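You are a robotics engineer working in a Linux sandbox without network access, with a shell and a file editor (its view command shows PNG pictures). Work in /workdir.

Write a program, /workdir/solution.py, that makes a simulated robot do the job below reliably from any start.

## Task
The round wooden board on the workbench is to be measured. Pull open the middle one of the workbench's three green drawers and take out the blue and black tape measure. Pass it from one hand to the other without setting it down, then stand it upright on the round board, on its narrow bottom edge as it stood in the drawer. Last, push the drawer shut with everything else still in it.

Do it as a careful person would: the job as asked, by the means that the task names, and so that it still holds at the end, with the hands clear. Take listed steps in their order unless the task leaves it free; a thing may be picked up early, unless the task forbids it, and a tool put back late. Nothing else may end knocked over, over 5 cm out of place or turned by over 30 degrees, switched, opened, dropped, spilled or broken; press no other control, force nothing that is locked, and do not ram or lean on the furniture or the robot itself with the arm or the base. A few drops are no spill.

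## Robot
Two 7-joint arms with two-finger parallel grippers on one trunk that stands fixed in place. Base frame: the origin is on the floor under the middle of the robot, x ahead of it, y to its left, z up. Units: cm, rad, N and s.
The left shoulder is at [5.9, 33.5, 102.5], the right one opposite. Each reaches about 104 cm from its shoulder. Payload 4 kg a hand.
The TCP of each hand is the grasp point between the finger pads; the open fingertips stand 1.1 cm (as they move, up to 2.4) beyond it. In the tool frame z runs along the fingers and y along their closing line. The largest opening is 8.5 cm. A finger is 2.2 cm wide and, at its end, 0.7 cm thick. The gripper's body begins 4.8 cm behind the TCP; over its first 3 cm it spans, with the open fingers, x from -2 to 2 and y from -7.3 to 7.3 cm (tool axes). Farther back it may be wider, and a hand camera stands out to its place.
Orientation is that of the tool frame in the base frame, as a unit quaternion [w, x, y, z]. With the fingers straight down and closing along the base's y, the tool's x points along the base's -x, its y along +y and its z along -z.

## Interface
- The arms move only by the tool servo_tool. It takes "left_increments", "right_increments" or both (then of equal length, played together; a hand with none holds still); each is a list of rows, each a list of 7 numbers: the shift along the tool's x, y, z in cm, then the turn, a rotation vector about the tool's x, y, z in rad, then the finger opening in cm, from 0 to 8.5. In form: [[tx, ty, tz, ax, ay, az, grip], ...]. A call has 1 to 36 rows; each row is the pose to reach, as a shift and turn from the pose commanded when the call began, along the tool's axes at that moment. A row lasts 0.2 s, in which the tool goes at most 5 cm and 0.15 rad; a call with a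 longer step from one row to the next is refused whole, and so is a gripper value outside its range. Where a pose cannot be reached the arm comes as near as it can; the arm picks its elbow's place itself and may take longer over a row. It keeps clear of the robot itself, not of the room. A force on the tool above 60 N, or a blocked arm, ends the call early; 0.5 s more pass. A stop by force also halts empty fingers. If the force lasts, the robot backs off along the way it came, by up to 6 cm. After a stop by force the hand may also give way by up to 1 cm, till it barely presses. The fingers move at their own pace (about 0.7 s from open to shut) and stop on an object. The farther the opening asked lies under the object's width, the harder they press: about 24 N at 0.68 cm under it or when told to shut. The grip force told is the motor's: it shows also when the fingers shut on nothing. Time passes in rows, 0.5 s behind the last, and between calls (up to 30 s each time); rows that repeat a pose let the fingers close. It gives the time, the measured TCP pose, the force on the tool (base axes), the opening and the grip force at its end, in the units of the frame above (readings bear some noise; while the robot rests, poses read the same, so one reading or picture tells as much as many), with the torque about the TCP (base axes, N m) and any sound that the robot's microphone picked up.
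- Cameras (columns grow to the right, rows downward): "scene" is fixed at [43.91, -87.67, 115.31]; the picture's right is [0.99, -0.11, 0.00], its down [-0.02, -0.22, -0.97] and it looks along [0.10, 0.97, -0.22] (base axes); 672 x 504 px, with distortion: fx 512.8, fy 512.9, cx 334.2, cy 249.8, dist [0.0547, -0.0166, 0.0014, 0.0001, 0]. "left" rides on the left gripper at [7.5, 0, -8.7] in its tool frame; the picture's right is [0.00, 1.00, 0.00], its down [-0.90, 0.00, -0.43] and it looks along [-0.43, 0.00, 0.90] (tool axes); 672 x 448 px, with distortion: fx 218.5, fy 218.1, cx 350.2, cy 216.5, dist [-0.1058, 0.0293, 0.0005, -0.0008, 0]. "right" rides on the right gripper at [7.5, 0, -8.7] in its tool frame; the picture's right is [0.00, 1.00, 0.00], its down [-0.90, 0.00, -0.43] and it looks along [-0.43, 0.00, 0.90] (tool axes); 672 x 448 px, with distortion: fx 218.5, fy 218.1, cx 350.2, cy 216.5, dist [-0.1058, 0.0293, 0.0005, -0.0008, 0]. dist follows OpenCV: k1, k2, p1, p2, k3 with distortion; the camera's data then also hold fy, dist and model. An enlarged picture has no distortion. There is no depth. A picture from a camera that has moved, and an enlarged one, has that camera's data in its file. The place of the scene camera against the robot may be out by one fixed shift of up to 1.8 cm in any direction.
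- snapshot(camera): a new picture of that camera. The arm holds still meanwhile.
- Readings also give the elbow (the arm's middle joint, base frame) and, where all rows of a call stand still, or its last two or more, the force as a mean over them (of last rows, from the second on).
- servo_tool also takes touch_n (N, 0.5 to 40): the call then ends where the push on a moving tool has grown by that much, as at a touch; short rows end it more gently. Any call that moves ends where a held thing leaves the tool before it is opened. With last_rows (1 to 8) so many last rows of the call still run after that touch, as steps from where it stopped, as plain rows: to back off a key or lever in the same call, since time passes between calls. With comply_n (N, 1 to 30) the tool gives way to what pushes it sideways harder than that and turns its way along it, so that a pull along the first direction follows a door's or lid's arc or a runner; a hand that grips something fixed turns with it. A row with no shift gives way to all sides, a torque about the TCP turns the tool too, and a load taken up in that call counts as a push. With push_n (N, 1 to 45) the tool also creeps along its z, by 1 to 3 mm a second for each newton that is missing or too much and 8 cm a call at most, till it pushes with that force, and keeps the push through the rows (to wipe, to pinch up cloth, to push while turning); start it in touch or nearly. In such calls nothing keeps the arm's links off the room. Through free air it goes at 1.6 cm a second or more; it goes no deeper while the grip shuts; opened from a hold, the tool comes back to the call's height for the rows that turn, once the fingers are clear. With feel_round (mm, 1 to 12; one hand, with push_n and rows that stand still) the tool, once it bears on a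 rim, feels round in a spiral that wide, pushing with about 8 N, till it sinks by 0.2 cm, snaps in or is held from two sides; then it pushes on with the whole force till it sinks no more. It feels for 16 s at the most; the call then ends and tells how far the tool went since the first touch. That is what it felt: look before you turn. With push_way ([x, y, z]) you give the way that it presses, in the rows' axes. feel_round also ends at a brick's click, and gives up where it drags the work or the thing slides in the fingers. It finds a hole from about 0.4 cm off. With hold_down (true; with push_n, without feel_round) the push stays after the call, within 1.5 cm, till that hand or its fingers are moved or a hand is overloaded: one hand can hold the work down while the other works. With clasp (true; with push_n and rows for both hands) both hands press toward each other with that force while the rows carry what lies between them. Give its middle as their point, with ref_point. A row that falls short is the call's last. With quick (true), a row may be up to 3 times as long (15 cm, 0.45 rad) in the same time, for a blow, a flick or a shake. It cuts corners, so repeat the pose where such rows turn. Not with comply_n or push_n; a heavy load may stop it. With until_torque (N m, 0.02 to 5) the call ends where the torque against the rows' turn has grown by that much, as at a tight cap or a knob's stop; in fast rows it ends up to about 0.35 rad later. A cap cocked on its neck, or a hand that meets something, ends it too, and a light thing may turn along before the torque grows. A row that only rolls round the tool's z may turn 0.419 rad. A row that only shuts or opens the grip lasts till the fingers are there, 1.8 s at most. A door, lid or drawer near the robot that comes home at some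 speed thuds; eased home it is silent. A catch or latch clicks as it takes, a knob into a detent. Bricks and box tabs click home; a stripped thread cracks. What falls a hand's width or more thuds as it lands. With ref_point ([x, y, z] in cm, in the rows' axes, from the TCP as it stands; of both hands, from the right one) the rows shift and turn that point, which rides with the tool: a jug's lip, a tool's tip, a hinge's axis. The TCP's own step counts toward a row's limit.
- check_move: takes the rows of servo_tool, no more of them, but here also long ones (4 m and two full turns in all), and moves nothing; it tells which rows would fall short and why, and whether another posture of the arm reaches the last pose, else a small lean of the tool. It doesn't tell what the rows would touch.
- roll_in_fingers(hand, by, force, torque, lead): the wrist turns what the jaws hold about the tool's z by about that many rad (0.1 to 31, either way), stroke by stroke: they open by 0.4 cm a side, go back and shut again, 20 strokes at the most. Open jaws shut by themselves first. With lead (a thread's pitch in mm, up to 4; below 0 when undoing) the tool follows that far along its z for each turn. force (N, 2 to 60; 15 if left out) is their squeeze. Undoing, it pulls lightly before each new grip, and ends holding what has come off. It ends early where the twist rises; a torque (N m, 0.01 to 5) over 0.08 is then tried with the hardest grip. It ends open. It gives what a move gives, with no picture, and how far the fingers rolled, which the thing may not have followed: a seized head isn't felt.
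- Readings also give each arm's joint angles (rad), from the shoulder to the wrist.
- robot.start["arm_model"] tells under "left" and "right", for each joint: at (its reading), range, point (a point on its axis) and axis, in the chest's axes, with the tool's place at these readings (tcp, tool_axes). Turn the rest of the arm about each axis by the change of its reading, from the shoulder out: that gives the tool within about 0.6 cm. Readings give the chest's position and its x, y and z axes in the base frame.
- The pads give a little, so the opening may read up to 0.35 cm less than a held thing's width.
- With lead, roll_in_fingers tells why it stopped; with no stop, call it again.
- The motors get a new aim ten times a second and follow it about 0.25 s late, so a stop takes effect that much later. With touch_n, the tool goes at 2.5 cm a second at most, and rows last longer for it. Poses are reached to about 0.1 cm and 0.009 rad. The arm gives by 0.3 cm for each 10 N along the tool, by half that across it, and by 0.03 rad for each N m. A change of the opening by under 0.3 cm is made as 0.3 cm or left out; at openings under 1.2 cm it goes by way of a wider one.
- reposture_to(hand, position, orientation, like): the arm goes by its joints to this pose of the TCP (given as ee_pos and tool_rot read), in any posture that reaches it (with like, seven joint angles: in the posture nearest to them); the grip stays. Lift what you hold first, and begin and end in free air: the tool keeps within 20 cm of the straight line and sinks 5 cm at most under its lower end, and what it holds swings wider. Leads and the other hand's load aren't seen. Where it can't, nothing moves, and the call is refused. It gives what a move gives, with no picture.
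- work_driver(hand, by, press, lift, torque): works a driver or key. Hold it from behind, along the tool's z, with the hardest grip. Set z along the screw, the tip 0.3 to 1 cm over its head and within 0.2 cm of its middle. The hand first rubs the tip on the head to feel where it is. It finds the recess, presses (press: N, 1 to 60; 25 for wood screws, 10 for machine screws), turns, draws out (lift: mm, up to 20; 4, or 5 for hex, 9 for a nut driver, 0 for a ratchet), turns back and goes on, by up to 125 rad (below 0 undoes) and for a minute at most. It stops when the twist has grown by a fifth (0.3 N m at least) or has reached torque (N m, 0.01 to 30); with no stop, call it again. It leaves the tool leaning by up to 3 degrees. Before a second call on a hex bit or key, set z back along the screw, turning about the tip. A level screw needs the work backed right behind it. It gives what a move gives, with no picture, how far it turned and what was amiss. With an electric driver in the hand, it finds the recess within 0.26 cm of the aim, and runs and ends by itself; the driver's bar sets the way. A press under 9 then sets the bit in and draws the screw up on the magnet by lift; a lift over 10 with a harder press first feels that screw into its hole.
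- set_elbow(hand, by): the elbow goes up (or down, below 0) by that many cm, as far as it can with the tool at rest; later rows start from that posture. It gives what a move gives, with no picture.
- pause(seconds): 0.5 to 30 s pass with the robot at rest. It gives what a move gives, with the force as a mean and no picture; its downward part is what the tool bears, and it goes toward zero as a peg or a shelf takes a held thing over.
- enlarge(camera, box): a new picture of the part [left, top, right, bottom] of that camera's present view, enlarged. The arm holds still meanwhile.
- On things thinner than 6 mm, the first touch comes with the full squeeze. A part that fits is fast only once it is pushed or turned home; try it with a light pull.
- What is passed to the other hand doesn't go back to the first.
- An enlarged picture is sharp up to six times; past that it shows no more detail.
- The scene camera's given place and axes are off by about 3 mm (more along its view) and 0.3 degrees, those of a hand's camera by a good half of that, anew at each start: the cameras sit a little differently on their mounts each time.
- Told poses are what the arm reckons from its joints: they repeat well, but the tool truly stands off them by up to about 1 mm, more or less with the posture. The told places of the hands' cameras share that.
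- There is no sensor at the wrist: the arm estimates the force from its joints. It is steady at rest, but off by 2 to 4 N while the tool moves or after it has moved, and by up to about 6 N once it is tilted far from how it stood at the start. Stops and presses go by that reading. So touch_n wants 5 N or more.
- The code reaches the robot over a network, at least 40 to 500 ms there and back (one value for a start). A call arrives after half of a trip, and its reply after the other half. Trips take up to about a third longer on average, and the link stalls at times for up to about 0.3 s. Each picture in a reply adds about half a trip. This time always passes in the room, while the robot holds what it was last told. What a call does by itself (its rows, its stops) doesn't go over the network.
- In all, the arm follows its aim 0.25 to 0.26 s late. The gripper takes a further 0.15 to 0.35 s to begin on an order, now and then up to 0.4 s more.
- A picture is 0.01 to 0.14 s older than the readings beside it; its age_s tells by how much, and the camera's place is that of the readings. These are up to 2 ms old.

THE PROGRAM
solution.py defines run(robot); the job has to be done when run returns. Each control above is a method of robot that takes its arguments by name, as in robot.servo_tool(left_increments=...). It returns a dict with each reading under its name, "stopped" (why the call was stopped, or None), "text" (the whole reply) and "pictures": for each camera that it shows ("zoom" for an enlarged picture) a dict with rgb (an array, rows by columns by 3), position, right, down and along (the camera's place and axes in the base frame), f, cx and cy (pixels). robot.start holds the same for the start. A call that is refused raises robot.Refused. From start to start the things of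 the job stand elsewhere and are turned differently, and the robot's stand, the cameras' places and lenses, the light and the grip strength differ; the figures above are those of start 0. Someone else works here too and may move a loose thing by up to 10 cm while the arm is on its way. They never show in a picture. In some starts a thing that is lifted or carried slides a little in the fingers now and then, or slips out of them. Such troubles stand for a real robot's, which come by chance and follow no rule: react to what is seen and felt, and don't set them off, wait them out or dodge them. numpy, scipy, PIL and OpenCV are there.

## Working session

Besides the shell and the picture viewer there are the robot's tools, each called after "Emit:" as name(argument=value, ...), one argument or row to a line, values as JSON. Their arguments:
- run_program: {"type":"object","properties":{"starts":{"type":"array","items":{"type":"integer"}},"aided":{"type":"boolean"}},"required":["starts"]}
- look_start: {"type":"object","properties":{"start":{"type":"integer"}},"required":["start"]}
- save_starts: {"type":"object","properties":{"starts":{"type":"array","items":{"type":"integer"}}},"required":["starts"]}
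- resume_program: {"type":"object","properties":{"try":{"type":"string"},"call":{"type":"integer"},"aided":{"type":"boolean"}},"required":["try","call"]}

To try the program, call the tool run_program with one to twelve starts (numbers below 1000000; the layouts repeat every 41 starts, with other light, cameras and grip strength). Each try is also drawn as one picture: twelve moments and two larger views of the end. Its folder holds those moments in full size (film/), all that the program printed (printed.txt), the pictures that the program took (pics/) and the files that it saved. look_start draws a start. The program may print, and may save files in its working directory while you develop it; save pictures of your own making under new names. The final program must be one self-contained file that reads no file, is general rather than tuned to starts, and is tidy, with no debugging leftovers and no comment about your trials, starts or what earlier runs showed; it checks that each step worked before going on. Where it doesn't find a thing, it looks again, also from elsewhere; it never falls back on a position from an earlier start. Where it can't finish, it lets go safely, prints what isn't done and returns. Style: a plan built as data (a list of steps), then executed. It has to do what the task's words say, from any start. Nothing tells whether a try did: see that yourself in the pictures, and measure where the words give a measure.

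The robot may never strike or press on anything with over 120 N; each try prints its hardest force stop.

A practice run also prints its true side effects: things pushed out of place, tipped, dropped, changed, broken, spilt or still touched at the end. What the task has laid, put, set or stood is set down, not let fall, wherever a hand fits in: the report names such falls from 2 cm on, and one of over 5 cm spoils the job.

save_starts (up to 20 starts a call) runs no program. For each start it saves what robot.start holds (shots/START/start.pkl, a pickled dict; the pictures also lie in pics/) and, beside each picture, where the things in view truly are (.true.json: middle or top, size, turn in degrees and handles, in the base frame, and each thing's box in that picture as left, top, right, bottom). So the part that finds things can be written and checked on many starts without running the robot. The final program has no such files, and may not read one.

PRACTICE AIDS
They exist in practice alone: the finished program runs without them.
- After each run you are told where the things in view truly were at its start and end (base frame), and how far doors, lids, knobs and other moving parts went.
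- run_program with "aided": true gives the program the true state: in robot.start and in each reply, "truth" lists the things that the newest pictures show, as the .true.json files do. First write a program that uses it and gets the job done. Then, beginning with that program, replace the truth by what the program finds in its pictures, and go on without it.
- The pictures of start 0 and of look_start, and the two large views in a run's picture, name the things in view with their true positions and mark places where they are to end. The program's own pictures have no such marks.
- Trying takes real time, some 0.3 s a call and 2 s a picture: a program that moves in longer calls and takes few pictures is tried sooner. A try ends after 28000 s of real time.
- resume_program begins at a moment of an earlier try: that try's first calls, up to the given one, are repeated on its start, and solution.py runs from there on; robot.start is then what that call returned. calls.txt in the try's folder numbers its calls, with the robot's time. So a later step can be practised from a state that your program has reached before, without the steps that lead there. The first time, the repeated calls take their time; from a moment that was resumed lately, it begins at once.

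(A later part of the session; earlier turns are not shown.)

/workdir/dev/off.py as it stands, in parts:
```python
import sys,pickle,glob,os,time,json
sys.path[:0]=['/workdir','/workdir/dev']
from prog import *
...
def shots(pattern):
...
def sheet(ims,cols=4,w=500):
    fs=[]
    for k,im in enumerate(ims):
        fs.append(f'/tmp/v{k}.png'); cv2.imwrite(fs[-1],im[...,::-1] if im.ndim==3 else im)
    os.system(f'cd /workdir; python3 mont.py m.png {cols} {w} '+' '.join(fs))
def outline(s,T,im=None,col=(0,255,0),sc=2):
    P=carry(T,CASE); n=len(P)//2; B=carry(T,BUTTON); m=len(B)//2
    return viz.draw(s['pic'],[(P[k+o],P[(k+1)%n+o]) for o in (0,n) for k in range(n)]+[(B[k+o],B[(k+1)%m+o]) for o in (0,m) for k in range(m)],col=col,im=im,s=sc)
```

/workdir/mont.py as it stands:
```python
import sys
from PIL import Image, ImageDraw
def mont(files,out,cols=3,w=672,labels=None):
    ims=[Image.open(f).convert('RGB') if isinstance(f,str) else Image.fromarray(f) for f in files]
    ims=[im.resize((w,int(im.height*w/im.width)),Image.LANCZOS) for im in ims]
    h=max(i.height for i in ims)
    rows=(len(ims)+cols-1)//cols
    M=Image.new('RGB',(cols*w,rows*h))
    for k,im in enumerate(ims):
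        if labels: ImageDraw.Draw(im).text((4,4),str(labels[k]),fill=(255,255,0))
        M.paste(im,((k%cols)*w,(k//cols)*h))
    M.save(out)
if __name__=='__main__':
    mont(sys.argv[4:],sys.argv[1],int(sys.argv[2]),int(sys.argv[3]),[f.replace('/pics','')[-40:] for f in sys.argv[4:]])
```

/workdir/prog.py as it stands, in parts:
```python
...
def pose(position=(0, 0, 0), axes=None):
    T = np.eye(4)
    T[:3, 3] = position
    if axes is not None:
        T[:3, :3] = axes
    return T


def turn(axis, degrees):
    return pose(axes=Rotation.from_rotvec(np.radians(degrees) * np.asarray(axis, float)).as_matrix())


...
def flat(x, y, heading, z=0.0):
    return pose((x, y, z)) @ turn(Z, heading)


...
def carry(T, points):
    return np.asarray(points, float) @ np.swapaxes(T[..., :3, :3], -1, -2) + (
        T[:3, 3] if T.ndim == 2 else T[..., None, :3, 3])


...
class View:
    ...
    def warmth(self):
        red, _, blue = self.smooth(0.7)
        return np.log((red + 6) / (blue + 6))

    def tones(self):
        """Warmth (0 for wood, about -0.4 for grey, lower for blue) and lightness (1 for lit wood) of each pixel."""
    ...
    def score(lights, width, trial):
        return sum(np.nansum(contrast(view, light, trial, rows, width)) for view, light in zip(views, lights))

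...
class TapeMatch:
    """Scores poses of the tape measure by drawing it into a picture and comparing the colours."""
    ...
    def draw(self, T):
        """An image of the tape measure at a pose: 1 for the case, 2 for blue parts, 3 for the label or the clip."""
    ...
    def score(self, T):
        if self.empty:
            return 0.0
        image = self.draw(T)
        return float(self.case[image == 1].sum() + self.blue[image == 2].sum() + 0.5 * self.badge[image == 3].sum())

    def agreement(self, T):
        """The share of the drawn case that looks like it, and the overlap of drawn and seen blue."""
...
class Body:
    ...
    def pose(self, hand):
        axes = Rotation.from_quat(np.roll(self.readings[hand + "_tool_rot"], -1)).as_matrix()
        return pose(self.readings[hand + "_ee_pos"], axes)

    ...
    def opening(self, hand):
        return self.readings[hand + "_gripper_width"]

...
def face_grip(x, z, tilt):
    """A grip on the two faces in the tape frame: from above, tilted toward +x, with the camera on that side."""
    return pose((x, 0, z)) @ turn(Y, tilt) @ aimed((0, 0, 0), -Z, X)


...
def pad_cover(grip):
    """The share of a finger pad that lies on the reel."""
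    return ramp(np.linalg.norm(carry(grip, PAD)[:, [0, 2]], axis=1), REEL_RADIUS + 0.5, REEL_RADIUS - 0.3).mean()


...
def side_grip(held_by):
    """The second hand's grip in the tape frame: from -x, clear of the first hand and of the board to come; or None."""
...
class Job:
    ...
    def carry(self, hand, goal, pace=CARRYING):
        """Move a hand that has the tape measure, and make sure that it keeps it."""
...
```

View /workdir/m.png

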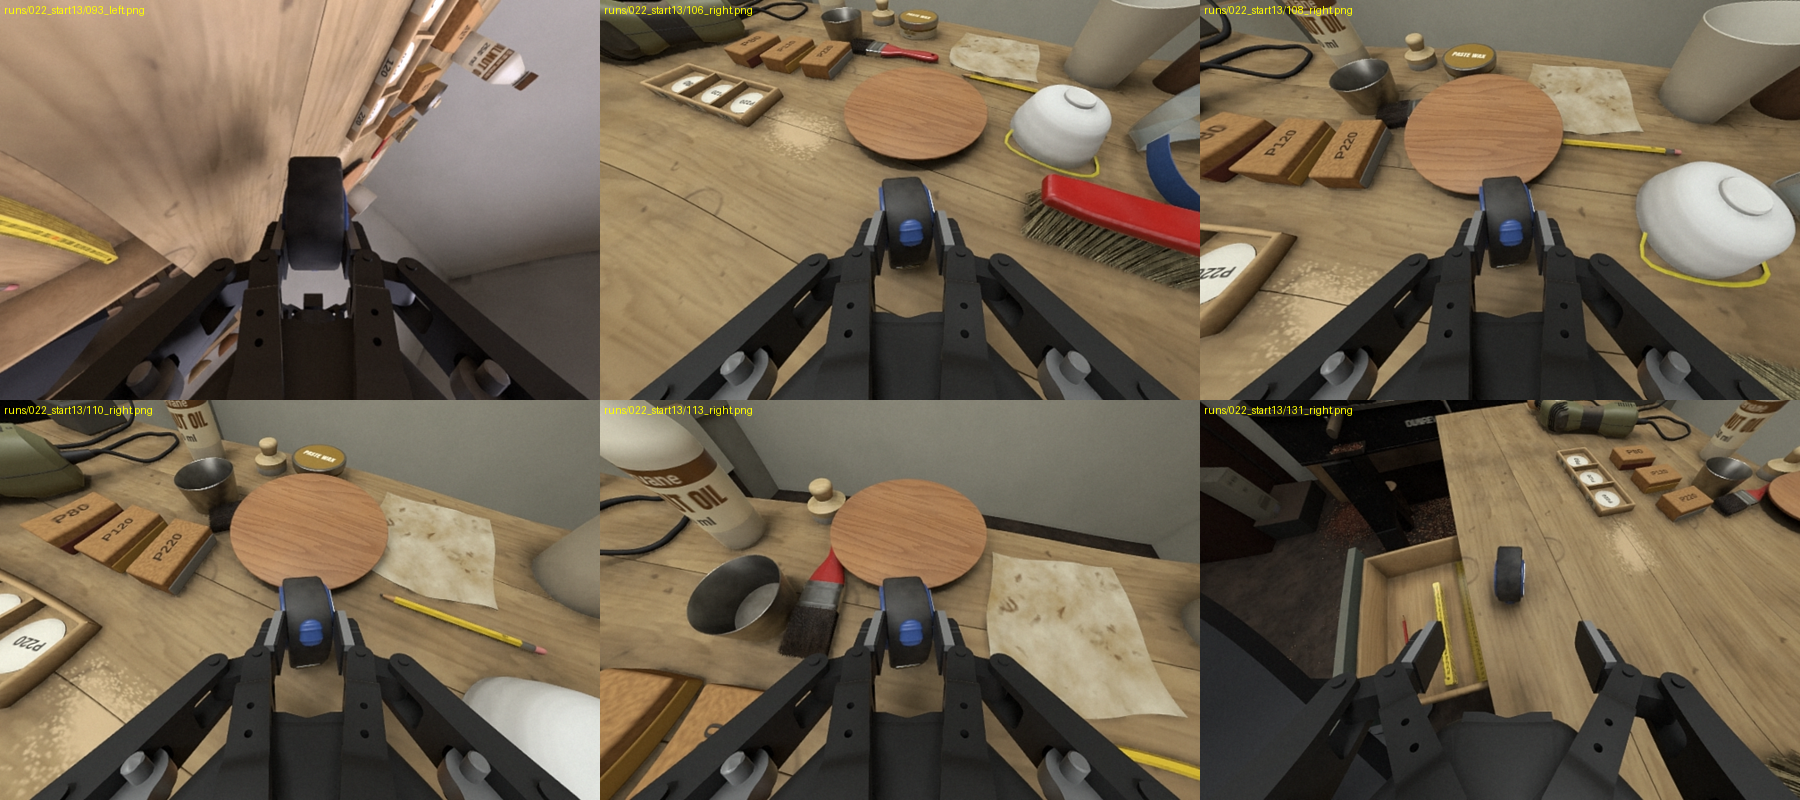

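```bash
cd /workdir; python3 - <<'E'
import glob,re,numpy as np
rows=[]
for d in sorted(glob.glob('runs/0[12]*')):
    try: L=open(d+'/log.txt').read()
    except: continue
    step=None
    for l in L.split('\n'):
        if '==' in l: step=l.split('== ')[1][:4]
        m=re.search(r'see_hold moved \[([^\]]*)\]',l)
        if m: rows.append((d[5:],step,np.array(list(map(float,m.group(1).split())))))
for st in ('pass','stan'):
    R=[r for r in rows if r[1]==st]; print(st,len(R),np.abs([r[2] for r in R]).mean(0))
    for r in sorted(R,key=lambda r:-np.linalg.norm(r[2]/(1,1,10)))[:8]: print('  ',r)
import sys; sys.path[:0]=['/workdir']
from prog import *
np.set_printoptions(precision=2,suppress=True)
for tilt in (0,15,30,45,60):
    for x,z in ((0.5,2.6),(1.1,2.6),tuple(carry(turn(Y,tilt),2.6*Z)[::2]),tuple(carry(turn(Y,tilt),3.2*Z)[::2]),(1.8,2.6),(2.4,2.3)):
        g=face_grip(x,z,tilt); s=side_grip(g)
        print(tilt,np.array([x,z]),f'{pad_cover(g):.2f}',None if s is None else (s[[0,2],3],round(np.degrees(np.arccos(-s[2,2]))),round(pad_cover(s),2)))
E
grep -h "G=" runs/0[12]*/log.txt | grep "3.2,\|,3.2 " | grep -o "G=[0-9]*" | sort | uniq -c
```

```text
pass 57 [0.12350877 0.26596491 1.32929825]
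   ('018_start1', 'pass', array([ 0.1 , -0.98,  3.51]))
   ('016_start34', 'pass', array([-0.05, -0.86, -0.5 ]))
   ('015_start33', 'pass', array([ 0.05, -0.85,  0.52]))
   ('014_start27', 'pass', array([-0.06, -0.78, -2.71]))
   ('015_start36', 'pass', array([-0.11, -0.69, -2.89]))
   ('014_start24', 'pass', array([-0.15, -0.63,  3.06]))
   ('015_start31', 'pass', array([ 0.07, -0.57, -3.94]))
   ('013_start44', 'pass', array([ 0.09, -0.55, -2.81]))
stan 62 [0.20419355 0.42435484 2.31467742]
   ('013_start48', 'stan', array([  0.62,  -4.49, -22.65]))
   ('013_start48', 'stan', array([0.98, 4.68, 9.96]))
   ('022_start24', 'stan', array([-0.01, -2.22,  1.33]))
   ('014_start52', 'stan', array([ 1.52,  1.08, -9.15]))
   ('022_start5', 'stan', array([ 0.17,  0.99, -0.34]))
   ('016_start40', 'stan', array([ 0.68,  0.56, -2.13]))
   ('015_start33', 'stan', array([0.8 , 0.41, 1.09]))
   ('016_start1053', 'stan', array([-0.73,  0.21, -0.54]))
0 [0.5 2.6] 0.64 (array([-2.4, -0.9]), 66, np.float64(0.62))
0 [1.1 2.6] 0.58 (array([-1.8, -0.9]), 66, np.float64(0.82))
0 [0.  2.6] 0.65 (array([-3. , -0.9]), 66, np.float64(0.42))
0 [0.  3.2] 0.49 (array([-2.4, -0.6]), 66, np.float64(0.67))
0 [1.8 2.6] 0.44 (array([-1.8, -0.6]), 60, np.float64(0.86))
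0 [2.4 2.3] 0.33 (array([-1.5, -0.6]), 60, np.float64(0.94))
15 [0.5 2.6] 0.64 (array([-2.4, -0.6]), 54, np.float64(0.64))
15 [1.1 2.6] 0.59 (array([-1.8, -0.6]), 54, np.float64(0.86))
15 [0.67 2.51] 0.65 (array([-2.4, -0.6]), 54, np.float64(0.64))
15 [0.83 3.09] 0.49 (array([-1.5, -0.6]), 54, np.float64(0.93))
15 [1.8 2.6] 0.49 (array([-1.2, -0.6]), 54, np.float64(0.97))
15 [2.4 2.3] 0.40 (array([-1.2, -0.6]), 54, np.float64(0.97))
30 [0.5 2.6] 0.63 (array([-1.8, -0.6]), 60, np.float64(0.86))
30 [1.1 2.6] 0.59 (array([-1.5, -0.6]), 54, np.float64(0.93))
30 [1.3  2.25] 0.65 (array([-1.8, -0.6]), 54, np.float64(0.86))
30 [1.6  2.77] 0.49 (array([-1.2, -0.3]), 54, np.float64(0.98))
30 [1.8 2.6] 0.50 (array([-1.2, -0.3]), 54, np.float64(0.98))
30 [2.4 2.3] 0.45 (array([-1.2, -0.3]), 54, np.float64(0.98))
45 [0.5 2.6] 0.62 (array([-2.1, -0.6]), 54, np.float64(0.76))
45 [1.1 2.6] 0.58 (array([-1.5, -0.6]), 54, np.float64(0.93))
45 [1.84 1.84] 0.65 (array([-1.8, -0.6]), 54, np.float64(0.86))
45 [2.26 2.26] 0.49 (array([-1.2, -0.3]), 54, np.float64(0.98))
45 [1.8 2.6] 0.50 (array([-1.2, -0.3]), 54, np.float64(0.98))
45 [2.4 2.3] 0.46 (array([-1.2, -0.3]), 54, np.float64(0.98))
60 [0.5 2.6] 0.57 (array([-2.4, -0.6]), 54, np.float64(0.64))
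60 [1.1 2.6] 0.55 (array([-1.8, -0.6]), 54, np.float64(0.86))
60 [2.25 1.3 ] 0.65 (array([-2.1, -0.6]), 54, np.float64(0.76))
60 [2.77 1.6 ] 0.49 (array([-1.5, -0.6]), 54, np.float64(0.93))
60 [1.8 2.6] 0.47 (array([-1.2, -0.6]), 54, np.float64(0.97))
60 [2.4 2.3] 0.45 (array([-1.2, -0.6]), 54, np.float64(0.97))
    218 G=0
     10 G=19
      3 G=20
      9 G=21
      2 G=22
     28 G=23
     20 G=24
     10 G=25
     12 G=29
      4 G=30
      4 G=33
      9 G=34
     16 G=35
     15 G=36
      5 G=37
     14 G=38
     14 G=39
     62 G=40
     12 G=41
      3 G=42
     26 G=43
     10 G=44
```

```bash
cd /workdir; grep -v "^    " runs/013_start48/log.txt | sed -n '/stand it/,$p' | cut -c1-170 | head -14; grep -v "^    " runs/022_start24/log.txt | sed -n '/INJECT/,$p' | cut -c1-170 | head -12; cat > t8.py <<'E'
import sys; sys.path[:0]=['/workdir','/workdir/dev']
from off import *
ims=[]
for pat in sys.argv[1:]:
    for s in shots(pat):
        if s['step'].startswith('stand') and 2.6<s['body'].opening(s['cam'])<7.6 and 'zoom' not in s['name']:
            T=s['body'].pose(s['cam'])@s['known']['hold']; im=outline(s,T); h,w=im.shape[:2]
            im=np.ascontiguousarray(im[int(h*.2):int(h*.8),int(w*.33):int(w*.72)]); cv2.putText(im,s['name'],(5,20),0,.7,(255,255,0),2); ims.append(im)
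sheet(ims,6,300)
E
python3 t8.py 013_start48 022_start24 014_start52 022_start5 022_start13
```

```text
[33 90s] == stand it on the round board
[36 101s] see_hold moved [-0.02 -0.22  6.2 ] err [-0.02  0.04 -0.02] yaw -0 tilt 6/2 prior err [-0.04  0.04 -0.24] yaw -0 tilt 0/2
[36 101s] see_board [ 91.89 -15.62  87.  ] err [1.61 3.12]
[38 103s] see_hold moved [  0.62  -4.49 -22.65] err [1.09 0.08 4.46] yaw -0 tilt 22/7 prior err [-0.1   0.08  0.04] yaw -0 tilt 0/7
[38 103s] see_board [ 91.89 -15.62  87.  ] err [1.61 3.12]
[40 106s] see_hold moved [0.98 4.68 9.96] err [ 0.13 -0.11 -0.42] yaw -0 tilt 10/15 prior err [ 1.03 -0.11  4.25] yaw -0 tilt 0/15
[40 106s] see_board [ 93.49 -12.42  87.  ] err [ 0.01 -0.08]
[42 115s] serv right stopped in row 19 (right hand): the force on the tool changed by as much as was asked; the commanded pose now lies on the row's line, as far along as
[46 121s] see_tape [ 65.87 -15.25  90.4 ] -6 err [-0.33 -0.26 -0.1 ] yaw 2 tilt 0/1
[46 121s] == move the hands away
[47 131s] == push the drawer shut
[59 162s] shut -0.15666361355094693 [0.56 0.47 0.  ] 0.34033543
[59 162s] == clear the hands
[40 103s] INJECT [('stan', 1, 0, 3.5)] at [ 19.56 -17.64  93.  ]
[45 112s] == stand it on the round board
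[49 121s] see_board True 0.4 [85.68 -2.33 87.  ] err [ 0.32 -0.07]
[49 121s] see_tape [ 45.62 -18.47  88.4 ] -155 up=1 err [-0.22  0.29 -0.1 ] yaw -2 tilt 0/1
[52 132s] see_tape [ 45.92 -18.46  88.4 ] -154 up=1 err [ 0.06  0.17 -0.1 ] yaw 0 tilt 0/1
[61 151s] see_board True 0.15 [86.08 -2.33 87.  ] err [-0.08 -0.07]
[63 155s] see_board True 0.04 [86.08 -2.33 87.  ] err [-0.08 -0.07]
[63 155s] see_hold moved [-0.01 -2.22  1.33] err [-0.    0.06 -0.8 ] yaw -0 tilt 2/0 prior err [-0.04  0.06 -3.02] yaw -0 tilt 0/0
[65 161s] serv right stopped in row 15 (right hand): the force on the tool changed by as much as was asked; the commanded pose now lies on the row's line, as far along as
[70 169s] see_board True 0.4 [86.08 -2.33 87.  ] err [-0.08 -0.07]
[70 169s] see_tape [ 57.53 -10.11  90.4 ] -144 up=1 err [ 0.13  0.11 -0.1 ] yaw -0 tilt 0/1
[70 169s] == move the hands away
```

View /workdir/m.png

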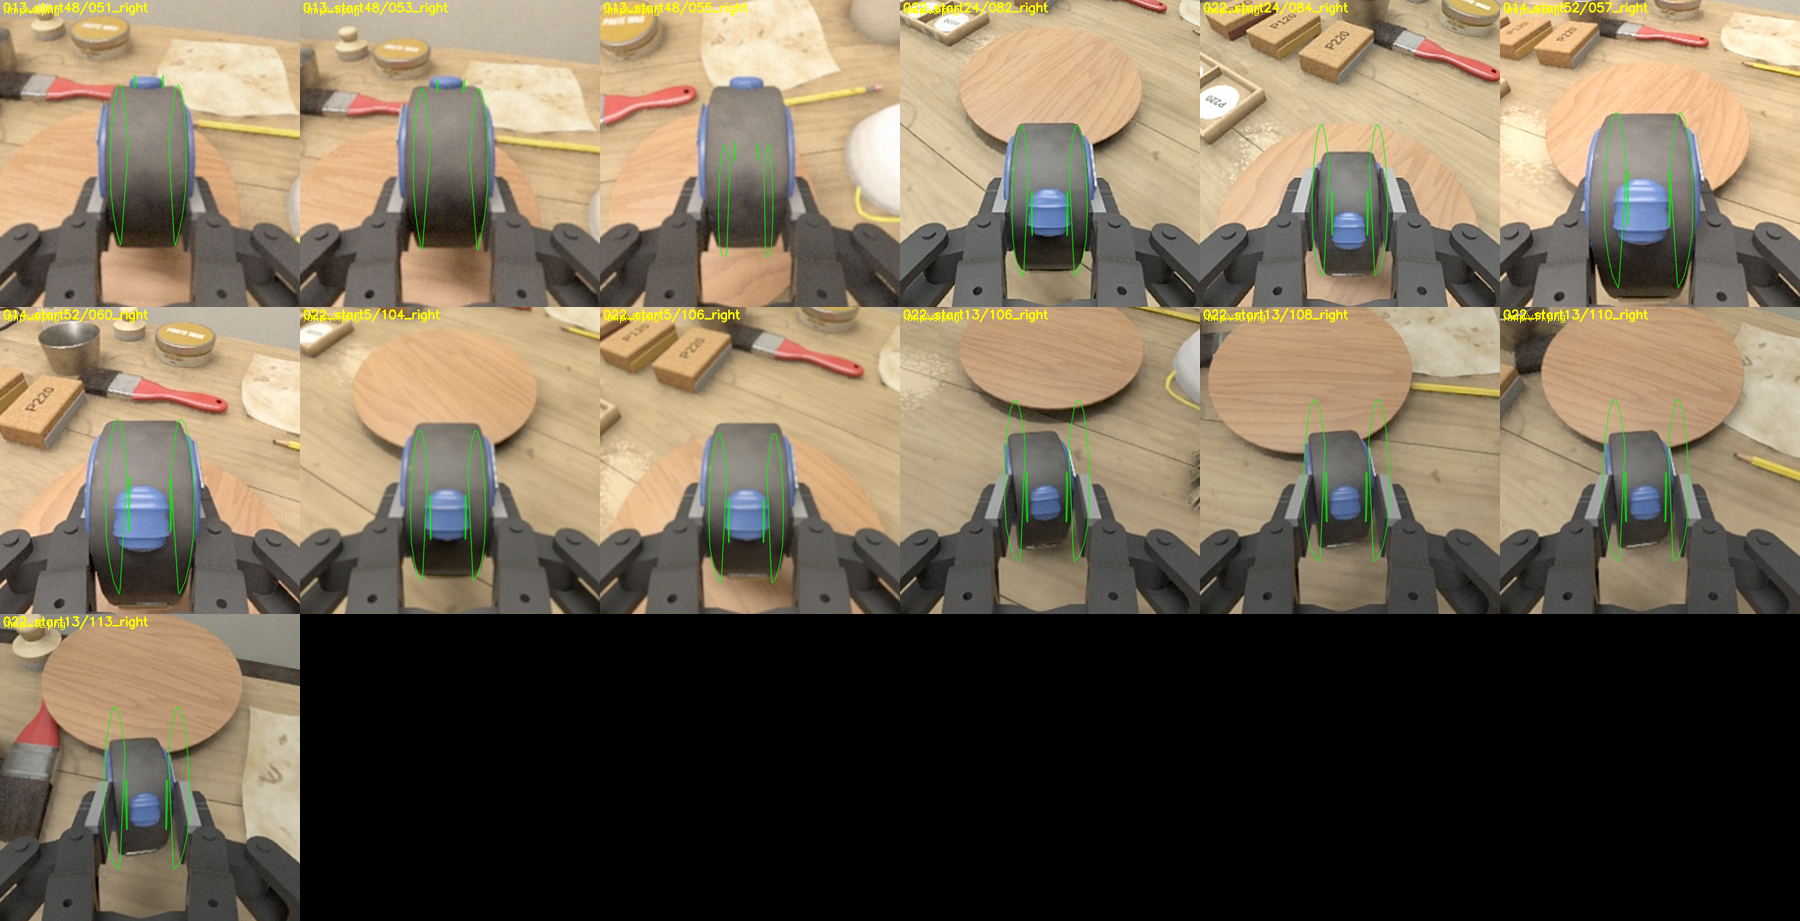

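```bash
cd /workdir; sed -n '/INJECT/,$p' runs/022_start14/log.txt | grep -v "^    " | cut -c1-150 | head -24; ls runs/022_start14/pics | grep png | tr '\n' ' '; python3 mont.py m.png 3 600 $(ls runs/022_start14/pics/*.png | grep -v zoom| sed -n 7,12p)
```

```text
[29 74s] INJECT [('pass', 1, 0)] at [ 10. -12.  93.]
[34 81s] == pass it to the other hand
[41 95s] see_board True 0.4 [ 91.75 -18.72  87.  ] err [ 0.75 -0.38]
[41 95s] see_tape NONE
[43 99s] see_board False 0.4 [ 91.75 -18.72  87.  ] err [ 0.75 -0.38]
[43 99s] see_tape NONE
[46 102s] see_board False 0.4 [ 91.75 -18.72  87.  ] err [ 0.75 -0.38]
[46 102s] see_tape NONE
[48 106s] see_board False 0.4 [ 91.75 -18.72  87.  ] err [ 0.75 -0.38]
[48 106s] see_tape NONE
[50 110s] see_board False 0.4 [ 91.75 -18.72  87.  ] 
[50 110s] see_tape NONE
[53 116s] see_board True 0.4 [ 91.75 -18.72  87.  ] err [ 0.75 -0.38]
[53 116s] see_tape NONE
[53 116s] == pass it to the other hand
[56 122s] see_board True 0.4 [ 91.75 -18.72  87.  ] err [ 0.75 -0.38]
[56 122s] see_tape NONE
[58 128s] see_board False 0.4 [ 91.75 -18.72  87.  ] err [ 0.75 -0.38]
[58 128s] see_tape NONE
[61 131s] see_board False 0.4 [ 91.75 -18.72  87.  ] err [ 0.75 -0.38]
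[61 131s] see_tape NONE
[63 134s] see_board False 0.4 [ 91.75 -18.72  87.  ] err [ 0.75 -0.38]
[63 134s] see_tape NONE
[65 138s] see_board False 0.4 [ 91.75 -18.72  87.  ] 
000_left.png 000_right.png 000_scene.png 004_left.png 005_zoom.png 024_left.png 028_left.png 054_left.png 055_zoom.png 057_left.png 060_left.png 061_zoom.png 063_left.png 066_left.png 069_left.png 070_zoom.png 073_left.png 074_zoom.png 076_left.png 079_left.png 080_zoom.png 082_left.png 084_left.png 087_left.png 089_zoom.png 092_left.png 093_zoom.png 095_left.png 098_left.png 099_zoom.png 101_left.png 103_left.png 104_zoom.png 107_left.png 108_zoom.png 110_left.png 111_zoom.png 114_left.png 116_left.png 117_zoom.png 119_left.png 121_left.png 122_zoom.png 125_left.png 126_zoom.png 129_left.png 130_zoom.png 132_left.png 134_left.png 135_zoom.png 138_left.png 140_left.png 141_zoom.png 143_left.png 144_zoom.png 
```

View /workdir/m.png

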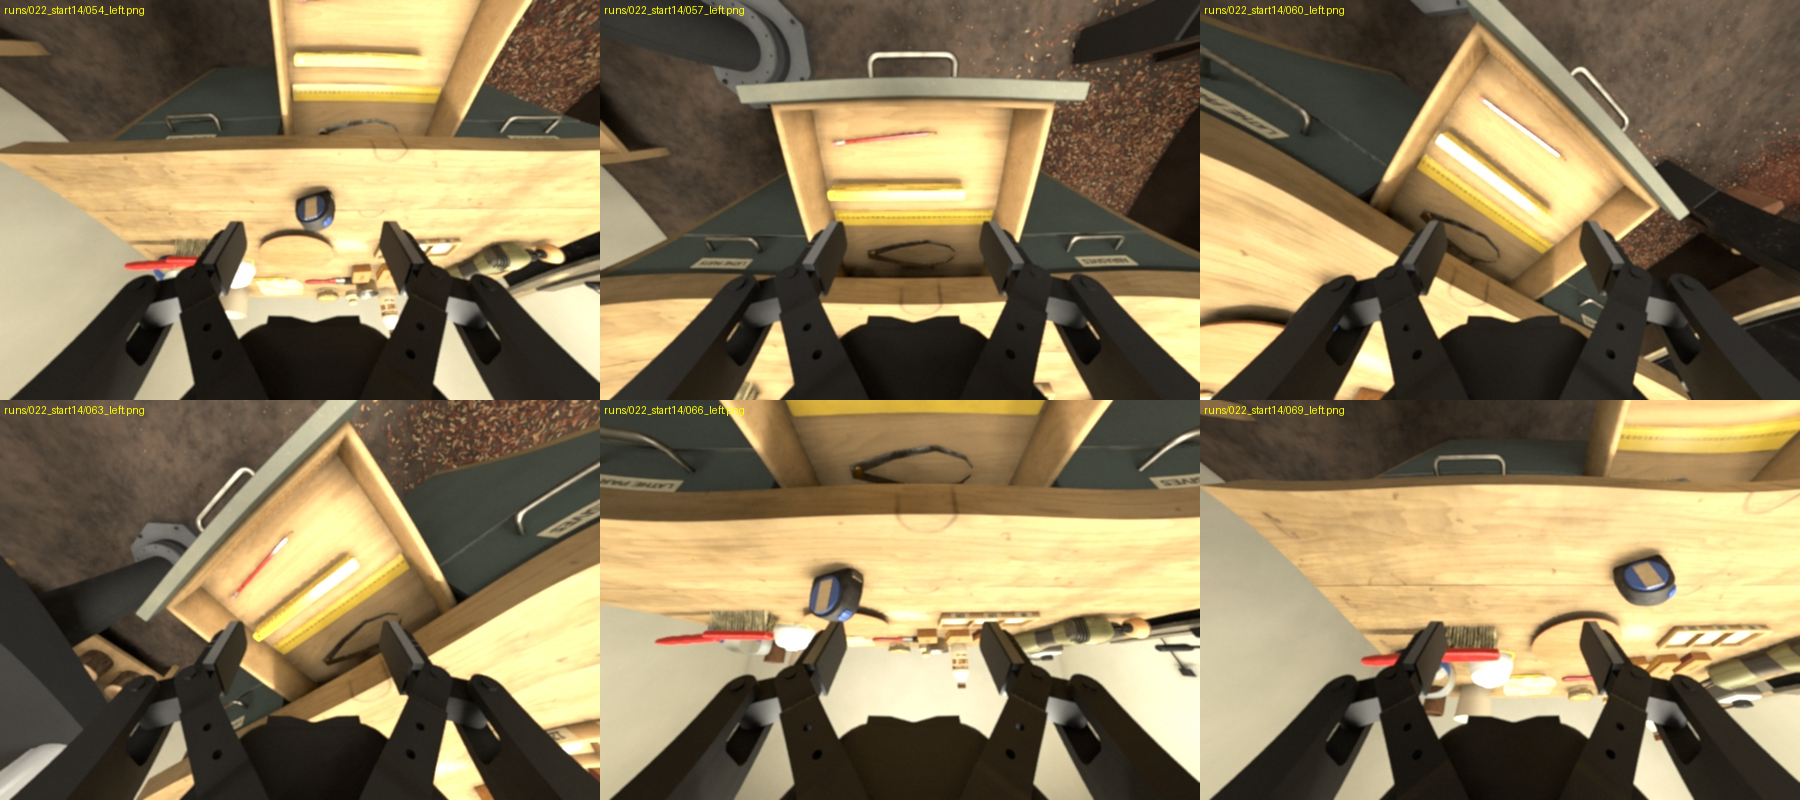

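```bash
cd /workdir; cat > t9.py <<'E'
import sys; sys.path[:0]=['/workdir','/workdir/dev']
from off import *
import prog
ims=[]
for s in shots('022_start14'):
    if s['name'][-8:-5] in ('054','066','069'):
        v=s['view']; j=s['job']; T=flat(81.5,-1.2,69,88.4); m=TapeMatch(v,T[:3,3]); w,l=v.tones(); img=m.draw(T)
        print(s['name'],'wood',v.wood,'used',(v.warmth()-w).mean(),'agree',m.agreement(T),'score',m.score(T))
        W=cv2.resize(w[m.window],img.shape[::-1]); L=cv2.resize(l[m.window],img.shape[::-1])
        for k in range(4): print('  ',k,np.percentile(W[img==k],[10,25,50,75,90]),np.percentile(L[img==k],[10,50,90]))
        ims+= [cv2.resize(s['pic']['rgb'][m.window],img.shape[::-1]),(m.is_blue*255).astype(np.uint8),((m.case+1)*127).astype(np.uint8),img*80]
sheet(ims,4,300)
E
python3 t9.py
```

```text
022_start14/054_left wood 0.42932352 used 0.44678771 agree (0.6422230005264282, 0.4489266574382782) score 2576.073486328125
   0 [-0.07 -0.02  0.03  0.09  0.12] [0.74 0.96 1.01]
   1 [-0.4  -0.29 -0.14 -0.01  0.05] [0.16 0.4  0.71]
   2 [-0.82 -0.67 -0.58 -0.37 -0.11] [0.24 0.35 0.75]
   3 [-0.4  -0.15  0.07  0.13  0.14] [0.46 0.63 0.7 ]
022_start14/066_left wood 0.42932352 used 0.42058656 agree (0.64766526222229, 0.527612030506134) score 2719.089599609375
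   0 [-0.2  -0.02  0.07  0.12  0.15] [0.34 0.92 1.  ]
   1 [-0.42 -0.23 -0.1   0.04  0.12] [0.17 0.31 0.64]
   2 [-0.87 -0.8  -0.59 -0.26 -0.06] [0.23 0.43 0.79]
   3 [-0.72 -0.42  0.04  0.12  0.14] [0.4  0.65 0.67]
022_start14/069_left wood 0.42932352 used 0.44858858 agree (0.6818723082542419, 0.7169626951217651) score 4407.451171875
   0 [-0.11 -0.06 -0.02  0.03  0.09] [0.57 0.98 1.04]
   1 [-0.5  -0.3  -0.22 -0.05  0.02] [0.21 0.43 0.85]
   2 [-0.9  -0.87 -0.77 -0.5  -0.23] [0.35 0.44 0.93]
   3 [-0.37 -0.13  0.06  0.1   0.11] [0.61 0.67 0.78]
```

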